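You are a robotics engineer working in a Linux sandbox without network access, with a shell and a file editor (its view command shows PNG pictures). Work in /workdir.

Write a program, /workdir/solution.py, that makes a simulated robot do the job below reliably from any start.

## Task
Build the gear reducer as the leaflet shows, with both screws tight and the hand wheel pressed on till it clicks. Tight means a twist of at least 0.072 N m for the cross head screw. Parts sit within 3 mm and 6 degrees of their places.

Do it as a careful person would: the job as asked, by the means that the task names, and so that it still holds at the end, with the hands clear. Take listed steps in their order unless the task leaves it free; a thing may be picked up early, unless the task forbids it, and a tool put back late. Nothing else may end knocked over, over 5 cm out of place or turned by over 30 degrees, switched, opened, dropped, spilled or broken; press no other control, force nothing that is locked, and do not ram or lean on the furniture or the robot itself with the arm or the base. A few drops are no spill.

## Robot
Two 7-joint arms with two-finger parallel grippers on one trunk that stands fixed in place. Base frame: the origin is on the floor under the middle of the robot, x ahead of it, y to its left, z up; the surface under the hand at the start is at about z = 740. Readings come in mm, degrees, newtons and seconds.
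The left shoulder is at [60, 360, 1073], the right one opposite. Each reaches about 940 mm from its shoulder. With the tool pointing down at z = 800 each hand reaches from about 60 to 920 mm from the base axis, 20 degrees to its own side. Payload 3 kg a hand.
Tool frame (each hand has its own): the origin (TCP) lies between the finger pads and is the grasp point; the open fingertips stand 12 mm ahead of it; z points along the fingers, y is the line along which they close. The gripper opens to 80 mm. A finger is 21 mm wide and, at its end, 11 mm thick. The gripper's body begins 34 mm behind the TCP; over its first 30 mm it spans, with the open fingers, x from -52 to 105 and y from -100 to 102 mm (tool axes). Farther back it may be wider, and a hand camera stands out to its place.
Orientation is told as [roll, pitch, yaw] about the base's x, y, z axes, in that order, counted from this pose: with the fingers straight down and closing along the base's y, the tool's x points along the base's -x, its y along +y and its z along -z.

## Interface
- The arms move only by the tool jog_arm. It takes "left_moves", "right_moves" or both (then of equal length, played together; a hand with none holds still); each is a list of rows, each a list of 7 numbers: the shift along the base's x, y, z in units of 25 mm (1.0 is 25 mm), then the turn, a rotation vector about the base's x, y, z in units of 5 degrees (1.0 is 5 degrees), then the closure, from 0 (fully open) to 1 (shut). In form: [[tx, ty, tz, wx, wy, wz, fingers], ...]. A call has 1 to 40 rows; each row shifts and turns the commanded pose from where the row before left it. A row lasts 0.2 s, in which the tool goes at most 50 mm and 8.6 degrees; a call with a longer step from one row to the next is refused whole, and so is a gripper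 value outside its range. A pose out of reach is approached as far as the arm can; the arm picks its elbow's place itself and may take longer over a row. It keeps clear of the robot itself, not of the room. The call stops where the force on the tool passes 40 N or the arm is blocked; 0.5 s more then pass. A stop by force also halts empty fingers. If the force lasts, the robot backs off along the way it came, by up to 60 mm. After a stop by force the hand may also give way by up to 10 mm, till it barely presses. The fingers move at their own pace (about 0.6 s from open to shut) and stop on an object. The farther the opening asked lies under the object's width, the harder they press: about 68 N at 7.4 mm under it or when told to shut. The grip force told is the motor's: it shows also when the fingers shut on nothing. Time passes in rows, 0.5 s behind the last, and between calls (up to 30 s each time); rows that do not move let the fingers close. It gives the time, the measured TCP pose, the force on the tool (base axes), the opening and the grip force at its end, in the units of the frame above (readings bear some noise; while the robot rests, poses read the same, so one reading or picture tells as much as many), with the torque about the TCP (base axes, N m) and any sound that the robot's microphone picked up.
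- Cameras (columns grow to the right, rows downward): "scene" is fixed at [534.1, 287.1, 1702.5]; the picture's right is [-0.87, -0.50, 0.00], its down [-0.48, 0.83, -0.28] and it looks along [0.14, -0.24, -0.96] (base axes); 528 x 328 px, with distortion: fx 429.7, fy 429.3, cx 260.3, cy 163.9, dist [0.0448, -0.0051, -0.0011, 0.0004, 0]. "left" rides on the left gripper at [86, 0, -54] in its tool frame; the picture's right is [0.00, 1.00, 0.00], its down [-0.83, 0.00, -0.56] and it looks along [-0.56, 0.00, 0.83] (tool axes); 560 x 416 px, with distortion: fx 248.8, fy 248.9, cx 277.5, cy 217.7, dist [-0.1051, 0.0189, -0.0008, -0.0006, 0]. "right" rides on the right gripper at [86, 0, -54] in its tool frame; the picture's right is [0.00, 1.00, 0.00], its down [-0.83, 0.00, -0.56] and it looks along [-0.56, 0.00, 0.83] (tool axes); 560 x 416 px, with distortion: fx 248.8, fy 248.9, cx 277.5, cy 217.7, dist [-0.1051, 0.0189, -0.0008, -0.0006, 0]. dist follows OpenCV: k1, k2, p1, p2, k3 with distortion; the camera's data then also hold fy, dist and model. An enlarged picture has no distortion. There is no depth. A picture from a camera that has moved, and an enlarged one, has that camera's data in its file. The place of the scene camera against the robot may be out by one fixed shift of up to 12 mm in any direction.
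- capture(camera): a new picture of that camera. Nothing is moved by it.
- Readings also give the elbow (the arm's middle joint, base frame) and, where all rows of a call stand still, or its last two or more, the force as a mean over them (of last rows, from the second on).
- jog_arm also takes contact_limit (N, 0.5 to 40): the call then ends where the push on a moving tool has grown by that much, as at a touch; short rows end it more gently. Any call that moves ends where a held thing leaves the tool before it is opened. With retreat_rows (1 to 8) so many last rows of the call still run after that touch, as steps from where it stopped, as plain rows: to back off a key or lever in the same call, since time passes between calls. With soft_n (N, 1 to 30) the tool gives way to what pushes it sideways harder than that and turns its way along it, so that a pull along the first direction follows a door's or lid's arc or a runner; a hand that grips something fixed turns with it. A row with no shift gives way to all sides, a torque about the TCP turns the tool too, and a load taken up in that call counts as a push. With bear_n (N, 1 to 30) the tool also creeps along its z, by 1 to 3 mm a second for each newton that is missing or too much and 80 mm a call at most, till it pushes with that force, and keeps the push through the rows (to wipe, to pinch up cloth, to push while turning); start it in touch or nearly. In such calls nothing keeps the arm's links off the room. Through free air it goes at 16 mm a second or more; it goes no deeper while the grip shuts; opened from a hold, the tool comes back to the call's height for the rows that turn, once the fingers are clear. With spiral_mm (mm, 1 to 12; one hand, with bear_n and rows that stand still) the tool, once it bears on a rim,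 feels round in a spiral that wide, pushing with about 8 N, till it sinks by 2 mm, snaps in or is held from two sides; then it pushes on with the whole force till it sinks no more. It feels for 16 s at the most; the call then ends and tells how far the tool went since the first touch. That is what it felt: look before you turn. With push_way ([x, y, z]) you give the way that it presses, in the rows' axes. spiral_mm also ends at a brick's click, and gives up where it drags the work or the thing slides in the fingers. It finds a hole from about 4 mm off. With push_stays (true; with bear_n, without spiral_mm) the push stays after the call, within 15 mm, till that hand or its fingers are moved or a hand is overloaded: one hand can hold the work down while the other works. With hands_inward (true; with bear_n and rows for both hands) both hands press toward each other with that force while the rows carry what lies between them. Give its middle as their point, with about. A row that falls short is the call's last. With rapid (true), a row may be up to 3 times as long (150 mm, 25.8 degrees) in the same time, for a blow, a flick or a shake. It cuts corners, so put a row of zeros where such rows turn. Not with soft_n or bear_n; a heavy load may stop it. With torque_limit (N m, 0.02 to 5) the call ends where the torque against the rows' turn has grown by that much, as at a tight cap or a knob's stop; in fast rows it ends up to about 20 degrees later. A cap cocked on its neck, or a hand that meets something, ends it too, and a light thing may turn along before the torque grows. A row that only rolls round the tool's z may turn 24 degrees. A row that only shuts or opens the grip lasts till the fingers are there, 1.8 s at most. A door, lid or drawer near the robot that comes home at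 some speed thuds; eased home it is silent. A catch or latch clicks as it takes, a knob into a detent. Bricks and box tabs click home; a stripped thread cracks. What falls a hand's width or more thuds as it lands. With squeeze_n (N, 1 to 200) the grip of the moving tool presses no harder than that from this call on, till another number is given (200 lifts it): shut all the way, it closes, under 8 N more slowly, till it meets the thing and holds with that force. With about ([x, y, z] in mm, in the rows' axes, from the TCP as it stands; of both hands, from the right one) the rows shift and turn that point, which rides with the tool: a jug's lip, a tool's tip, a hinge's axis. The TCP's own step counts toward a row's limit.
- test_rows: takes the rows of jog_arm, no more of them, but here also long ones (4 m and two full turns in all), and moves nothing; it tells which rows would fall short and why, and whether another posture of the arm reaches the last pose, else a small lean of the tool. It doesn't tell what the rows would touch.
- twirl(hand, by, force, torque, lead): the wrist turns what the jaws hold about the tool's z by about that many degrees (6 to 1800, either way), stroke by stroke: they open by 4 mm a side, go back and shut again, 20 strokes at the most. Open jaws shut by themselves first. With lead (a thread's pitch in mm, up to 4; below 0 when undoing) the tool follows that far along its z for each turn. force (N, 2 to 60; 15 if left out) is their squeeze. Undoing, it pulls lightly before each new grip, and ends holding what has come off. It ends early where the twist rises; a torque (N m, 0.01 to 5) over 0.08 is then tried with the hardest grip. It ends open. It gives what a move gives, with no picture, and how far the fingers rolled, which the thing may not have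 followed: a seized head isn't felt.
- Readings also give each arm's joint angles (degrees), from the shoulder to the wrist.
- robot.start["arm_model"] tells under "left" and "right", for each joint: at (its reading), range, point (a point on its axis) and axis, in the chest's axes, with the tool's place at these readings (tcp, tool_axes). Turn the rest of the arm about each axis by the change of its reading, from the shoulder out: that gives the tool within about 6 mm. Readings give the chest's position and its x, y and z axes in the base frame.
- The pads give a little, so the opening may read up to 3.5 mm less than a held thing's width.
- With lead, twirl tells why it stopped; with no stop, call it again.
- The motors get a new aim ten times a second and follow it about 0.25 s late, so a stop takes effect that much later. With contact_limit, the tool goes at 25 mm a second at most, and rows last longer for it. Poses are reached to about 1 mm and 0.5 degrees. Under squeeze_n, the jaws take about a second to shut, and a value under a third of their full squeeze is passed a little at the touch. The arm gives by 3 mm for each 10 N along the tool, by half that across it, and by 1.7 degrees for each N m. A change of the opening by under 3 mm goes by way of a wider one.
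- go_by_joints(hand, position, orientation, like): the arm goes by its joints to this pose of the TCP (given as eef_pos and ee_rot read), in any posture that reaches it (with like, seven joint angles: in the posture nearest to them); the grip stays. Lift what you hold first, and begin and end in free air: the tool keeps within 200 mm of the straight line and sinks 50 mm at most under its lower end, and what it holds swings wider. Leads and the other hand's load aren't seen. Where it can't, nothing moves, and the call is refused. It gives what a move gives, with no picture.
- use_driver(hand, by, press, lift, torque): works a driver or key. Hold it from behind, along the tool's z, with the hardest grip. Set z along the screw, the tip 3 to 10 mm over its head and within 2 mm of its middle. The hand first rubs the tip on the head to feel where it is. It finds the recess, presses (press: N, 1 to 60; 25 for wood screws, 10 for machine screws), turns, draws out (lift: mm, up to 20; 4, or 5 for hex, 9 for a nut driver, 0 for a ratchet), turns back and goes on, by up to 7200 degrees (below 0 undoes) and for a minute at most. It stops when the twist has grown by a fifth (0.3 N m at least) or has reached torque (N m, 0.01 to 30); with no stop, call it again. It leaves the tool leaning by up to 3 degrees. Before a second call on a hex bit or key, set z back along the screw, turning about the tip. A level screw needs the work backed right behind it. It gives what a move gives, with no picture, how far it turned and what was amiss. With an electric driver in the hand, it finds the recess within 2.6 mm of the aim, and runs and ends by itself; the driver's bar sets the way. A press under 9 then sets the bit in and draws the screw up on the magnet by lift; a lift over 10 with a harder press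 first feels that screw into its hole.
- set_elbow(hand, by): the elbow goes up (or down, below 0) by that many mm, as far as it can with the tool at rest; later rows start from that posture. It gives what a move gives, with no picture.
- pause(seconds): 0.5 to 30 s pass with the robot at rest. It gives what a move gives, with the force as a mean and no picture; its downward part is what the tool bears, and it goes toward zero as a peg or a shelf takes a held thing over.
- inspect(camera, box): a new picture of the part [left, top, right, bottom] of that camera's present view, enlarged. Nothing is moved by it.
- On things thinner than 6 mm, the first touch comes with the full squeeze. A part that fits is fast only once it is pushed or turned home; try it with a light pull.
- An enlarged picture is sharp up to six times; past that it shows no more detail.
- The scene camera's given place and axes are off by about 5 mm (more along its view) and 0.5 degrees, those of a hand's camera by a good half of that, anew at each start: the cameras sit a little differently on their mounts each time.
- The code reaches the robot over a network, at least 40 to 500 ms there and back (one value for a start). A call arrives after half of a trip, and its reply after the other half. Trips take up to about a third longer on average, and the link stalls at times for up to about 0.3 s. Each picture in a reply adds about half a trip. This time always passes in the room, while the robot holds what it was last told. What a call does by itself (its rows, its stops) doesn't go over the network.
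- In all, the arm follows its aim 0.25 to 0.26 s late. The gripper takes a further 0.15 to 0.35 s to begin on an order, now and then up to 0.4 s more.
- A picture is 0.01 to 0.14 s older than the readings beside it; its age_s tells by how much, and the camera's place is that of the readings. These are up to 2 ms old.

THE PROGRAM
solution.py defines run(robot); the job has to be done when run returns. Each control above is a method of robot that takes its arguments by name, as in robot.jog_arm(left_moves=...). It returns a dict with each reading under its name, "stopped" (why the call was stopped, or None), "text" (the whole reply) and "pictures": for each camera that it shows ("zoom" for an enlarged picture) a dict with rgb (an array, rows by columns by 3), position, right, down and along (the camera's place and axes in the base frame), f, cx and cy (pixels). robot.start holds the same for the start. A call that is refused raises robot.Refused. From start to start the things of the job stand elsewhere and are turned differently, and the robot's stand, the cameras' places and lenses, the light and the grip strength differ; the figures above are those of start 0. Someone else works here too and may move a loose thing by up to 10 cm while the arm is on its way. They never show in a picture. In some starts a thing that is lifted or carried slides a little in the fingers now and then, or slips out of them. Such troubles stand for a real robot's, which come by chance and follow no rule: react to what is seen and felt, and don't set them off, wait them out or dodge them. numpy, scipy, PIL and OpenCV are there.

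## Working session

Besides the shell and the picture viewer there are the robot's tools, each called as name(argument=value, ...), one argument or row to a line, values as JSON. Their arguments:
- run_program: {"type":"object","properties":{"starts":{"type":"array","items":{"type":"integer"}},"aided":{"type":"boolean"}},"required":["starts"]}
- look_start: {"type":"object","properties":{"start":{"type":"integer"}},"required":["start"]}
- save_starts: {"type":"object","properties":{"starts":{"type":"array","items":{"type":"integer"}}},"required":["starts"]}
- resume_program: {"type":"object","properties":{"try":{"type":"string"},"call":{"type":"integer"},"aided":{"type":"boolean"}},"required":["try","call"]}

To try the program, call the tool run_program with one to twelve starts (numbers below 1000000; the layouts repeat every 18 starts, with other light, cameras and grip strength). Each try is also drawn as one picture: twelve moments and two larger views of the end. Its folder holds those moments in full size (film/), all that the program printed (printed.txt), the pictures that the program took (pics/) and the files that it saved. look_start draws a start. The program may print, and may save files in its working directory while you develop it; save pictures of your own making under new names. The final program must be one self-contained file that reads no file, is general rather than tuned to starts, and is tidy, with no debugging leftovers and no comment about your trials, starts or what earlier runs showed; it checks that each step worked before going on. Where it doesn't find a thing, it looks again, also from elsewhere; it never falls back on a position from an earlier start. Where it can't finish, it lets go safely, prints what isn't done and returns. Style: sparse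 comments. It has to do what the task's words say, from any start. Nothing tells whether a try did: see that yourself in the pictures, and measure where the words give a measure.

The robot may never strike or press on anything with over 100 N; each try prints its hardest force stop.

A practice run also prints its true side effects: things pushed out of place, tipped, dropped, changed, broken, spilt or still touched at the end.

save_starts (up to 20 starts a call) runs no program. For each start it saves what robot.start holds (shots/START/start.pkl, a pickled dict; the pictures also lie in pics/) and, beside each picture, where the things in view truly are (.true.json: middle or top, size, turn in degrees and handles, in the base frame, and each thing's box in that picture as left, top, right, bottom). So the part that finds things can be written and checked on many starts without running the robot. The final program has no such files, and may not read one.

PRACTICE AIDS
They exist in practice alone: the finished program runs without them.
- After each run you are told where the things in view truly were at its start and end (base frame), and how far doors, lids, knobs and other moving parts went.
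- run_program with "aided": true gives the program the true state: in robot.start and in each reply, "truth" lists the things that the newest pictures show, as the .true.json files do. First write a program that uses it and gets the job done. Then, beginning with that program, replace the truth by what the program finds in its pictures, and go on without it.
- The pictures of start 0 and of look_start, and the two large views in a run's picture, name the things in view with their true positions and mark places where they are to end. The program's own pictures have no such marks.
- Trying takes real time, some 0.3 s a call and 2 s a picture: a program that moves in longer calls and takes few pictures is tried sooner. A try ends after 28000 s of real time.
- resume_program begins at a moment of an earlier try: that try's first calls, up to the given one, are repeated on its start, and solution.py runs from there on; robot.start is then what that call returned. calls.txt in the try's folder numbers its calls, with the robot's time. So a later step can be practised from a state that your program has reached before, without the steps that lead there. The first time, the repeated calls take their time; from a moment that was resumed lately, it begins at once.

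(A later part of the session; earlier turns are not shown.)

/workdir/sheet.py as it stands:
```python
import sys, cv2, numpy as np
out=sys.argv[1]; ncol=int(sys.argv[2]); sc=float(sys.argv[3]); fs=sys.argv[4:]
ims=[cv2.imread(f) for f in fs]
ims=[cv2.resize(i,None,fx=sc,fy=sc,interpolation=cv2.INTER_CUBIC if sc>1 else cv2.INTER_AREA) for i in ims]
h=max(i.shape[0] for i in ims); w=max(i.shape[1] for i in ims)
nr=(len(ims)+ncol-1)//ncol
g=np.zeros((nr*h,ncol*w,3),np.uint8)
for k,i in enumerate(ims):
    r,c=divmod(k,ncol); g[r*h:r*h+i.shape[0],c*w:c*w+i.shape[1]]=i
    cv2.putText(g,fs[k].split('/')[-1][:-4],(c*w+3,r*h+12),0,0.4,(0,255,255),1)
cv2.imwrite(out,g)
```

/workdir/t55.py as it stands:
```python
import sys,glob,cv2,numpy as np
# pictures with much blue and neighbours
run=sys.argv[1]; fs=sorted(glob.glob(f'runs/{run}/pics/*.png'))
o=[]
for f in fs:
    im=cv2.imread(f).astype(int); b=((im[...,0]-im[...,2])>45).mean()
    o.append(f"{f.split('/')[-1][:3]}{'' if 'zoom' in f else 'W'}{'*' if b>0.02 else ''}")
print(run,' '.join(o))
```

run_program(
  starts=[616,617,618,619,620,621,622,623],
)

```text
start 616: the program ran to its end; ended at 1084 s after 492 calls; force stops 0; side effects: none; picture: runs/047_start616/film.png
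truly, at the start (base frame, mm): reducer base middle [706.0, 31.0, 769.0], turned -87.0 degrees; flanged bush middle [702.0, 178.0, 748.0], turned -97.0 degrees; input shaft middle [798.0, 402.0, 783.0], turned -80.0 degrees; flanged bush middle [701.0, 269.0, 748.0], turned -64.0 degrees; short shaft middle [806.0, 359.0, 774.0], turned -80.0 degrees; flanged bush middle [732.0, 332.0, 748.0], turned -88.0 degrees; short shaft middle [813.0, 317.0, 774.0], turned -80.0 degrees; pinion gear middle [564.0, 115.0, 757.0], turned -88.0 degrees; double gear middle [579.0, 207.0, 757.0], turned -97.0 degrees; gear spacer middle [759.0, -101.0, 747.0], turned -118.0 degrees; output gear middle [587.0, -153.0, 751.0], turned -90.0 degrees; bearing bridge middle [808.0, 66.0, 758.0], turned -95.0 degrees; cross head screw middle [821.0, 274.0, 757.0], turned -80.0 degrees; cross head screw middle [828.0, 232.0, 757.0], turned -80.0 degrees; hand wheel middle [832.0, -105.0, 749.0], turned -95.0 degrees; cross screwdriver middle [697.0, -335.0, 755.0], turned -27.0 degrees
truly, at the end (base frame, mm): reducer base middle [705.0, 32.0, 769.0], turned -88.0 degrees; flanged bush middle [703.0, 78.0, 754.0], turned 167.0 degrees; input shaft middle [703.0, 78.0, 789.0], turned -92.0 degrees; flanged bush middle [705.0, 38.0, 754.0], turned -88.0 degrees; short shaft middle [705.0, 38.0, 780.0], turned -88.0 degrees; flanged bush middle [706.0, -3.0, 754.0], turned -178.0 degrees; short shaft middle [706.0, -3.0, 780.0], turned -88.0 degrees; pinion gear middle [703.0, 78.0, 780.0], turned -89.0 degrees; double gear middle [705.0, 38.0, 779.0], turned -88.0 degrees; gear spacer middle [706.0, -3.0, 768.0], turned -117.0 degrees; output gear middle [707.0, -3.0, 786.0], turned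 -88.0 degrees; bearing bridge middle [706.0, 32.0, 803.0], turned -88.0 degrees; cross head screw middle [702.0, 111.0, 803.0], turned -130.0 degrees; cross head screw middle [708.0, -48.0, 803.0], turned -175.0 degrees; hand wheel middle [704.0, 78.0, 823.0], turned -81.0 degrees; cross screwdriver middle [697.0, -335.0, 755.0], turned -27.0 degrees
The reducer is built.

start 617: the program ran to its end; ended at 1031 s after 474 calls; force stops 0; side effects: none; picture: runs/047_start617/film.png
truly, at the start (base frame, mm): reducer base middle [658.0, 81.0, 769.0], turned -61.0 degrees; flanged bush middle [686.0, 244.0, 748.0], turned -112.0 degrees; input shaft middle [845.0, 404.0, 783.0], turned -94.0 degrees; flanged bush middle [758.0, 240.0, 748.0], turned -75.0 degrees; short shaft middle [842.0, 361.0, 774.0], turned -94.0 degrees; flanged bush middle [721.0, 341.0, 748.0], turned -81.0 degrees; short shaft middle [839.0, 318.0, 774.0], turned -94.0 degrees; pinion gear middle [580.0, 215.0, 757.0], turned -67.0 degrees; double gear middle [629.0, 314.0, 757.0], turned -78.0 degrees; gear spacer middle [679.0, -83.0, 747.0], turned -99.0 degrees; output gear middle [669.0, -207.0, 751.0], turned -89.0 degrees; bearing bridge middle [805.0, 81.0, 758.0], turned -98.0 degrees; hand wheel middle [733.0, -139.0, 749.0], turned -127.0 degrees; cross screwdriver middle [683.0, -337.0, 755.0], turned -29.0 degrees
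truly, at the end (base frame, mm): reducer base middle [659.0, 79.0, 769.0], turned -62.0 degrees; flanged bush middle [656.0, 84.0, 754.0], turned -143.0 degrees; input shaft middle [637.0, 120.0, 789.0], turned -123.0 degrees; flanged bush middle [637.0, 120.0, 754.0], turned -93.0 degrees; short shaft middle [656.0, 84.0, 780.0], turned -117.0 degrees; flanged bush middle [675.0, 49.0, 754.0], turned -115.0 degrees; short shaft middle [675.0, 49.0, 780.0], turned -72.0 degrees; pinion gear middle [637.0, 120.0, 780.0], turned -59.0 degrees; double gear middle [656.0, 84.0, 779.0], turned -120.0 degrees; gear spacer middle [675.0, 49.0, 768.0], turned -52.0 degrees; output gear middle [675.0, 49.0, 786.0], turned -72.0 degrees; bearing bridge middle [659.0, 79.0, 803.0], turned -62.0 degrees; cross head screw middle [621.0, 150.0, 803.0], turned -148.0 degrees; cross head screw middle [696.0, 8.0, 803.0], turned -150.0 degrees; hand wheel middle [638.0, 120.0, 823.0], turned -110.0 degrees; cross screwdriver middle [683.0, -337.0, 755.0], turned -29.0 degrees
The reducer is built.

start 618: the program ran to its end; ended at 2054 s after 748 calls; force stops 0; side effects: none; picture: runs/047_start618/film.png
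truly, at the start (base frame, mm): reducer base middle [644.0, 17.0, 769.0], turned -96.0 degrees; flanged bush middle [668.0, 169.0, 748.0], turned -85.0 degrees; input shaft middle [894.0, 383.0, 783.0], turned -113.0 degrees; flanged bush middle [760.0, 220.0, 748.0], turned -118.0 degrees; short shaft middle [877.0, 343.0, 774.0], turned -113.0 degrees; flanged bush middle [696.0, 245.0, 748.0], turned -104.0 degrees; short shaft middle [860.0, 304.0, 774.0], turned -113.0 degrees; pinion gear middle [586.0, 194.0, 757.0], turned -81.0 degrees; double gear middle [651.0, 312.0, 757.0], turned -99.0 degrees; gear spacer middle [582.0, -147.0, 747.0], turned -81.0 degrees; output gear middle [665.0, -251.0, 751.0], turned -107.0 degrees; bearing bridge middle [778.0, -12.0, 758.0], turned -123.0 degrees; cross head screw middle [844.0, 264.0, 757.0], turned -113.0 degrees; cross head screw middle [827.0, 224.0, 757.0], turned -113.0 degrees; hand wheel middle [733.0, -132.0, 749.0], turned -74.0 degrees; bridge rest middle [778.0, -12.0, 747.0], turned -123.0 degrees
truly, at the end (base frame, mm): reducer base middle [641.0, 15.0, 769.0], turned -97.0 degrees; input shaft middle [647.0, 61.0, 789.0], turned -157.0 degrees; short shaft middle [642.0, 21.0, 780.0], turned -95.0 degrees; flanged bush middle [637.0, -20.0, 754.0], turned -143.0 degrees; short shaft middle [637.0, -20.0, 780.0], turned -172.0 degrees; pinion gear middle [647.0, 61.0, 780.0], turned -95.0 degrees; double gear middle [642.0, 21.0, 779.0], turned -155.0 degrees; gear spacer middle [637.0, -19.0, 768.0], turned -87.0 degrees; output gear middle [637.0, -20.0, 786.0], turned -107.0 degrees; bearing bridge middle [642.0, 15.0, 803.0], turned -97.0 degrees; cross head screw middle [651.0,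 94.0, 803.0], turned 168.0 degrees; cross head screw middle [632.0, -65.0, 803.0], turned -177.0 degrees; hand wheel middle [647.0, 61.0, 823.0], turned -63.0 degrees
Trying again: the bush slipped out of the fingers.
Trying again: the bush slipped out of the fingers.
Trying again: the screw slipped out of the fingers.
The reducer is built.

start 619: the program ran to its end; ended at 1270 s after 495 calls; force stops 0; side effects: none; picture: runs/047_start619/film.png
truly, at the start (base frame, mm): reducer base middle [721.0, 31.0, 769.0], turned -109.0 degrees; flanged bush middle [726.0, 218.0, 748.0], turned -80.0 degrees; input shaft middle [826.0, 393.0, 783.0], turned -72.0 degrees; flanged bush middle [590.0, 159.0, 748.0], turned -106.0 degrees; short shaft middle [839.0, 352.0, 774.0], turned -72.0 degrees; flanged bush middle [687.0, 323.0, 748.0], turned -108.0 degrees; short shaft middle [852.0, 311.0, 774.0], turned -72.0 degrees; pinion gear middle [648.0, 191.0, 757.0], turned -104.0 degrees; double gear middle [607.0, 313.0, 757.0], turned -70.0 degrees; gear spacer middle [588.0, -108.0, 747.0], turned -110.0 degrees; output gear middle [645.0, -217.0, 751.0], turned -109.0 degrees; bearing bridge middle [866.0, 62.0, 758.0], turned -85.0 degrees; cross head screw middle [865.0, 270.0, 757.0], turned -72.0 degrees; cross head screw middle [878.0, 229.0, 757.0], turned -72.0 degrees; hand wheel middle [617.0, -27.0, 749.0], turned -126.0 degrees; cross screwdriver middle [887.0, -181.0, 755.0], turned -2.0 degrees
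truly, at the end (base frame, mm): reducer base middle [720.0, 32.0, 769.0], turned -109.0 degrees; flanged bush middle [735.0, 76.0, 754.0], turned -102.0 degrees; input shaft middle [735.0, 76.0, 789.0], turned -102.0 degrees; flanged bush middle [722.0, 37.0, 754.0], turned -130.0 degrees; short shaft middle [722.0, 37.0, 780.0], turned -106.0 degrees; flanged bush middle [709.0, -1.0, 754.0], turned 161.0 degrees; short shaft middle [709.0, -1.0, 780.0], turned -109.0 degrees; pinion gear middle [735.0, 76.0, 779.0], turned -102.0 degrees; double gear middle [722.0, 37.0, 779.0], turned -169.0 degrees; gear spacer middle [708.0, 0.0, 768.0], turned -99.0 degrees; output gear middle [709.0, -1.0, 786.0], turned -49.0 degrees; bearing bridge middle [720.0, 32.0, 803.0], turned -109.0 degrees; cross head screw middle [746.0, 107.0, 803.0], turned 169.0 degrees; cross head screw middle [694.0, -44.0, 803.0], turned -143.0 degrees; hand wheel middle [735.0, 76.0, 823.0], turned -114.0 degrees
Trying again: the double gear did not go home.
The reducer is built.

start 620: the program ran to its end; ended at 990 s after 470 calls; force stops 0; side effects: none; picture: runs/047_start620/film.png
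truly, at the start (base frame, mm): reducer base middle [645.0, 54.0, 769.0], turned -92.0 degrees; flanged bush middle [857.0, 81.0, 748.0], turned -121.0 degrees; input shaft middle [824.0, 346.0, 783.0], turned -96.0 degrees; flanged bush middle [658.0, 258.0, 748.0], turned -96.0 degrees; short shaft middle [820.0, 303.0, 774.0], turned -96.0 degrees; flanged bush middle [717.0, 268.0, 748.0], turned -108.0 degrees; short shaft middle [815.0, 261.0, 774.0], turned -96.0 degrees; pinion gear middle [598.0, 242.0, 757.0], turned -69.0 degrees; double gear middle [595.0, 327.0, 757.0], turned -105.0 degrees; gear spacer middle [594.0, -121.0, 747.0], turned -124.0 degrees; output gear middle [679.0, -186.0, 751.0], turned -75.0 degrees; bearing bridge middle [780.0, -27.0, 758.0], turned -69.0 degrees; cross head screw middle [811.0, 218.0, 757.0], turned -96.0 degrees; cross head screw middle [807.0, 175.0, 757.0], turned -96.0 degrees; hand wheel middle [810.0, -163.0, 749.0], turned -101.0 degrees; cross screwdriver middle [678.0, -352.0, 755.0], turned 13.0 degrees
truly, at the end (base frame, mm): reducer base middle [643.0, 56.0, 769.0], turned -91.0 degrees; flanged bush middle [644.0, 103.0, 754.0], turned -43.0 degrees; input shaft middle [644.0, 103.0, 789.0], turned -104.0 degrees; flanged bush middle [642.0, 22.0, 754.0], turned -151.0 degrees; short shaft middle [643.0, 62.0, 780.0], turned -91.0 degrees; flanged bush middle [643.0, 62.0, 754.0], turned 149.0 degrees; short shaft middle [642.0, 22.0, 780.0], turned -91.0 degrees; pinion gear middle [644.0, 103.0, 780.0], turned -108.0 degrees; double gear middle [643.0, 62.0, 779.0], turned -151.0 degrees; gear spacer middle [641.0, 22.0, 768.0], turned -106.0 degrees; output gear middle [642.0, 22.0, 786.0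], turned -31.0 degrees; bearing bridge middle [643.0, 56.0, 803.0], turned -91.0 degrees; cross head screw middle [645.0, 136.0, 803.0], turned 77.0 degrees; cross head screw middle [641.0, -24.0, 803.0], turned -146.0 degrees; hand wheel middle [644.0, 102.0, 823.0], turned -73.0 degrees; cross screwdriver middle [678.0, -352.0, 755.0], turned 13.0 degrees
The reducer is built.

start 621: the program ran to its end; ended at 1663 s after 629 calls; force stops 1, the hardest at 40 N; side effects: none; picture: runs/047_start621/film.png
truly, at the start (base frame, mm): reducer base middle [638.0, 48.0, 769.0], turned -127.0 degrees; flanged bush middle [730.0, 192.0, 748.0], turned -106.0 degrees; input shaft middle [791.0, 336.0, 783.0], turned -87.0 degrees; flanged bush middle [860.0, 227.0, 748.0], turned -115.0 degrees; short shaft middle [793.0, 293.0, 774.0], turned -87.0 degrees; flanged bush middle [674.0, 356.0, 748.0], turned -88.0 degrees; short shaft middle [795.0, 250.0, 774.0], turned -87.0 degrees; pinion gear middle [605.0, 190.0, 757.0], turned -107.0 degrees; double gear middle [640.0, 285.0, 757.0], turned -97.0 degrees; gear spacer middle [684.0, -145.0, 747.0], turned -81.0 degrees; output gear middle [578.0, -91.0, 751.0], turned -91.0 degrees; bearing bridge middle [791.0, 23.0, 758.0], turned -67.0 degrees; cross head screw middle [796.0, 207.0, 757.0], turned -87.0 degrees; cross head screw middle [798.0, 164.0, 757.0], turned -87.0 degrees; hand wheel middle [772.0, -119.0, 749.0], turned -61.0 degrees; shaft holder middle [795.0, 251.0, 748.0], turned -87.0 degrees
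truly, at the end (base frame, mm): reducer base middle [638.0, 48.0, 769.0], turned -129.0 degrees; flanged bush middle [667.0, 84.0, 754.0], turned -99.0 degrees; input shaft middle [667.0, 84.0, 789.0], turned -100.0 degrees; short shaft middle [642.0, 53.0, 780.0], turned -129.0 degrees; flanged bush middle [616.0, 22.0, 754.0], turned 141.0 degrees; short shaft middle [616.0, 22.0, 780.0], turned -84.0 degrees; pinion gear middle [667.0, 84.0, 779.0], turned -103.0 degrees; double gear middle [642.0, 53.0, 779.0], turned -129.0 degrees; gear spacer middle [616.0, 22.0, 768.0], turned -81.0 degrees; output gear middle [616.0, 22.0, 786.0], turned -142.0 degrees; bearing bridge middle [638.0, 48.0, 803.0], turned -129.0 degrees; cross head screw middle [688.0, 111.0, 803.0], turned -138.0 degrees; cross head screw middle [588.0, -14.0, 803.0], turned -128.0 degrees; hand wheel middle [667.0, 84.0, 823.0], turned -40.0 degrees; cross screwdriver middle [762.0, -318.0, 755.0], turned -34.0 degrees
Trying again: the short shaft slipped out of the fingers.
Trying again: the screw slipped out of the fingers.
Trying again: the fingers missed the screw.
The reducer is built.

start 622: the program ran to its end; ended at 1198 s after 500 calls; force stops 0; side effects: none; picture: runs/047_start622/film.png
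truly, at the start (base frame, mm): reducer base middle [698.0, 17.0, 769.0], turned -111.0 degrees; flanged bush middle [824.0, 124.0, 748.0], turned -92.0 degrees; input shaft middle [870.0, 346.0, 783.0], turned -103.0 degrees; flanged bush middle [716.0, 177.0, 748.0], turned -112.0 degrees; short shaft middle [860.0, 304.0, 774.0], turned -103.0 degrees; flanged bush middle [669.0, 282.0, 748.0], turned -97.0 degrees; short shaft middle [851.0, 262.0, 774.0], turned -103.0 degrees; pinion gear middle [622.0, 165.0, 757.0], turned -58.0 degrees; double gear middle [633.0, 355.0, 757.0], turned -66.0 degrees; gear spacer middle [569.0, -91.0, 747.0], turned -109.0 degrees; output gear middle [585.0, -204.0, 751.0], turned -94.0 degrees; bearing bridge middle [849.0, -22.0, 758.0], turned -65.0 degrees; hand wheel middle [774.0, -147.0, 749.0], turned -54.0 degrees; cross screwdriver middle [791.0, -323.0, 755.0], turned -25.0 degrees; shaft holder middle [851.0, 263.0, 748.0], turned -103.0 degrees
truly, at the end (base frame, mm): reducer base middle [697.0, 16.0, 769.0], turned -112.0 degrees; flanged bush middle [700.0, 21.0, 754.0], turned -142.0 degrees; flanged bush middle [714.0, 59.0, 754.0], turned -143.0 degrees; short shaft middle [700.0, 21.0, 780.0], turned -104.0 degrees; flanged bush middle [685.0, -16.0, 754.0], turned -123.0 degrees; short shaft middle [685.0, -16.0, 780.0], turned -123.0 degrees; pinion gear middle [714.0, 58.0, 779.0], turned -52.0 degrees; double gear middle [700.0, 21.0, 779.0], turned -103.0 degrees; gear spacer middle [685.0, -16.0, 768.0], turned -103.0 degrees; output gear middle [685.0, -16.0, 786.0], turned -61.0 degrees; bearing bridge middle [698.0, 15.0, 803.0], turned -112.0 degrees; cross head screw middle [727.0, 90.0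, 803.0], turned -151.0 degrees; cross head screw middle [668.0, -59.0, 803.0], turned -158.0 degrees; hand wheel middle [714.0, 58.0, 823.0], turned -35.0 degrees; cross screwdriver middle [791.0, -323.0, 755.0], turned -25.0 degrees
Trying again: the bridge slipped out of the fingers.
The reducer is built.

start 623: the program ran to its end; ended at 1115 s after 498 calls; force stops 0; side effects: none; picture: runs/047_start623/film.png
truly, at the start (base frame, mm): reducer base middle [660.0, 28.0, 769.0], turned -90.0 degrees; flanged bush middle [715.0, 162.0, 748.0], turned -59.0 degrees; input shaft middle [807.0, 335.0, 783.0], turned -96.0 degrees; flanged bush middle [734.0, 220.0, 748.0], turned -121.0 degrees; short shaft middle [803.0, 293.0, 774.0], turned -96.0 degrees; flanged bush middle [701.0, 279.0, 748.0], turned -102.0 degrees; short shaft middle [798.0, 250.0, 774.0], turned -96.0 degrees; pinion gear middle [633.0, 234.0, 757.0], turned -74.0 degrees; double gear middle [638.0, 352.0, 757.0], turned -92.0 degrees; gear spacer middle [586.0, -54.0, 747.0], turned -57.0 degrees; output gear middle [632.0, -215.0, 751.0], turned -75.0 degrees; bearing bridge middle [785.0, -22.0, 758.0], turned -110.0 degrees; cross head screw middle [794.0, 207.0, 757.0], turned -96.0 degrees; cross head screw middle [789.0, 164.0, 757.0], turned -96.0 degrees; hand wheel middle [807.0, -150.0, 749.0], turned -75.0 degrees; bridge rest middle [785.0, -22.0, 747.0], turned -110.0 degrees
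truly, at the end (base frame, mm): reducer base middle [659.0, 27.0, 769.0], turned -91.0 degrees; flanged bush middle [660.0, 73.0, 754.0], turned -116.0 degrees; input shaft middle [660.0, 73.0, 789.0], turned -117.0 degrees; flanged bush middle [659.0, 32.0, 754.0], turned -109.0 degrees; short shaft middle [659.0, 33.0, 780.0], turned -84.0 degrees; flanged bush middle [659.0, -8.0, 754.0], turned -166.0 degrees; short shaft middle [659.0, -8.0, 780.0], turned -92.0 degrees; pinion gear middle [660.0, 73.0, 779.0], turned -116.0 degrees; double gear middle [659.0, 32.0, 779.0], turned -147.0 degrees; gear spacer middle [659.0, -8.0, 768.0], turned -39.0 degrees; output gear middle [659.0, -8.0, 786.0], turned -32.0 degrees; bearing bridge middle [659.0, 27.0, 803.0], turned -91.0 degrees; cross head screw middle [660.0, 107.0, 803.0], turned -175.0 degrees; cross head screw middle [658.0, -53.0, 803.0], turned -154.0 degrees; hand wheel middle [660.0, 73.0, 823.0], turned -55.0 degrees
Trying again: the bush is not where it was.
The reducer is built.
```

```bash
cd /workdir && python3 t55.py 047_start618 | cut -c1-900; cmp solution.py clean_v4.py && cmp solution.py runs/047_start618/solution.py && echo "final file unchanged"; cat runs/046_*/printed.txt runs/047_*/printed.txt | sort | uniq -c
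```

```text
047_start618 000W 000W 000W 003 007* 011W 012 013 014* 015 017 018* 020 021 022 023 026W 030W 031 036 051W 054 056 059 066 075W 077 080 083 098W 100 102 105 107 109 112 115W 118 120 123 131 132 136 139 141 149 150 155 158 160 168 169 176 179 181 189 190 194 197* 198* 201 208 209 214 217 218 220 228* 229* 233 236* 237 240 248 249 254 257 261 269* 270 275 278* 280 288* 289 290 297 301 304 311* 312* 313 321 324* 326* 333* 334* 340* 343* 347 355* 356* 360* 363* 365 378W* 380* 382* 386* 388* 390* 392 396 398 400 402 404 406 410W 412* 414* 416* 418* 421* 423* 426* 428* 431* 433* 435* 437* 439 442* 444* 446* 448* 450* 453W 455* 457* 460* 462* 466W 468* 470* 472* 474* 476 478 481 483 485 487 489 491 494 496 498 500 503 505 507 509 511 513 515 517 519 521 523 525 528 530 532 534 536 538 540 542 545W 547* 549* 552* 554 556* 558 560 570W 572 574 577 579 581 589* 590* 594* 597* 599* 643* 645* 736* 7
final file unchanged
     16 The reducer is built.
      1 Trying again: the bridge slipped out of the fingers.
      1 Trying again: the bush did not go home.
      1 Trying again: the bush is not where it was.
      2 Trying again: the bush slipped out of the fingers.
      1 Trying again: the double gear did not go home.
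      1 Trying again: the fingers have no proper hold of the screw.
      1 Trying again: the fingers missed the screw.
      1 Trying again: the output gear is not where it was.
      2 Trying again: the screw is not seen in its place.
      2 Trying again: the screw slipped out of the fingers.
      1 Trying again: the short shaft slipped out of the fingers.
```

View /workdir/runs/047_start618/film.png

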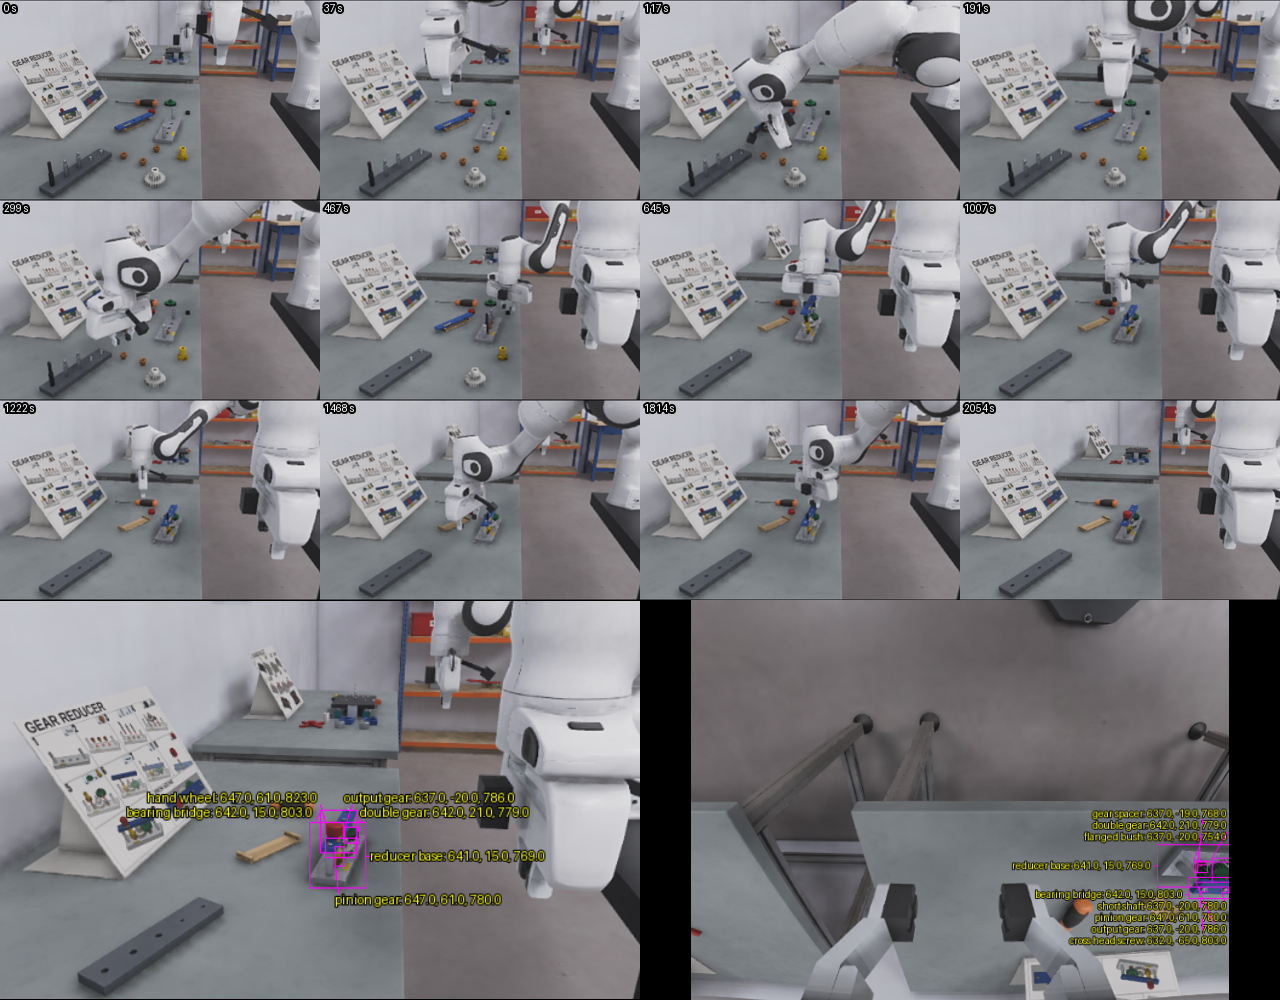

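```bash
cd /workdir && P=runs/047_start618/pics && python3 sheet.py /tmp/s1.png 3 0.75 $P/139_zoom.png $P/158_zoom.png $P/179_zoom.png $P/190_zoom.png $P/197_zoom.png $P/236_zoom.png
```

```text
(no output)
```

View /tmp/s1.png

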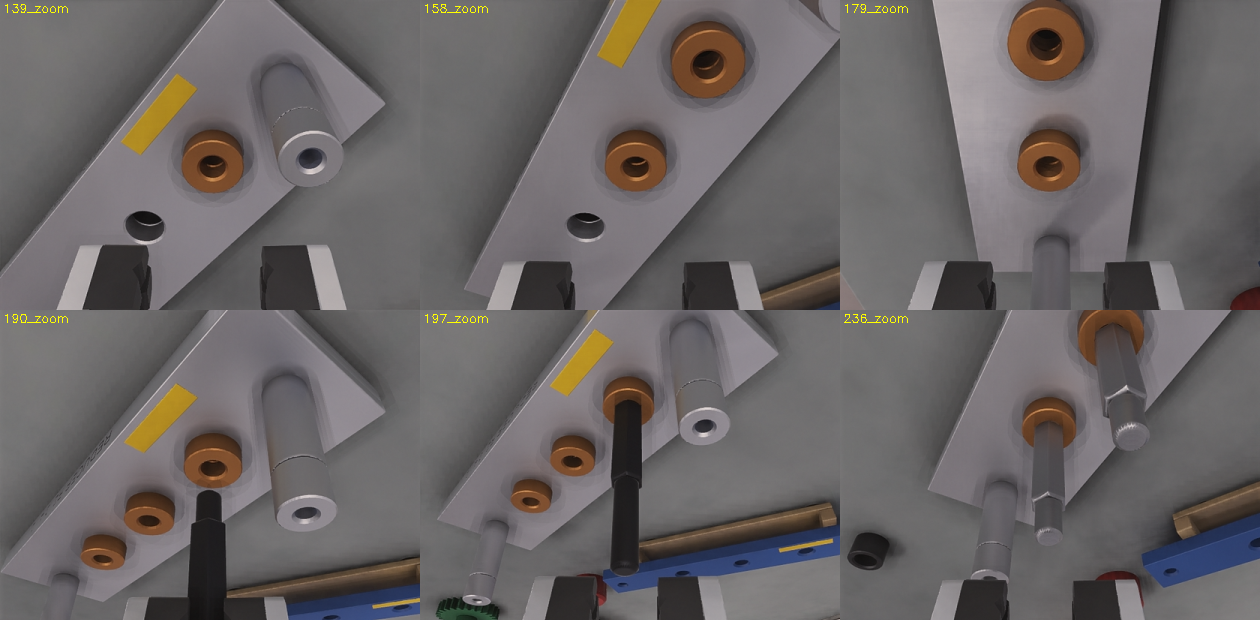

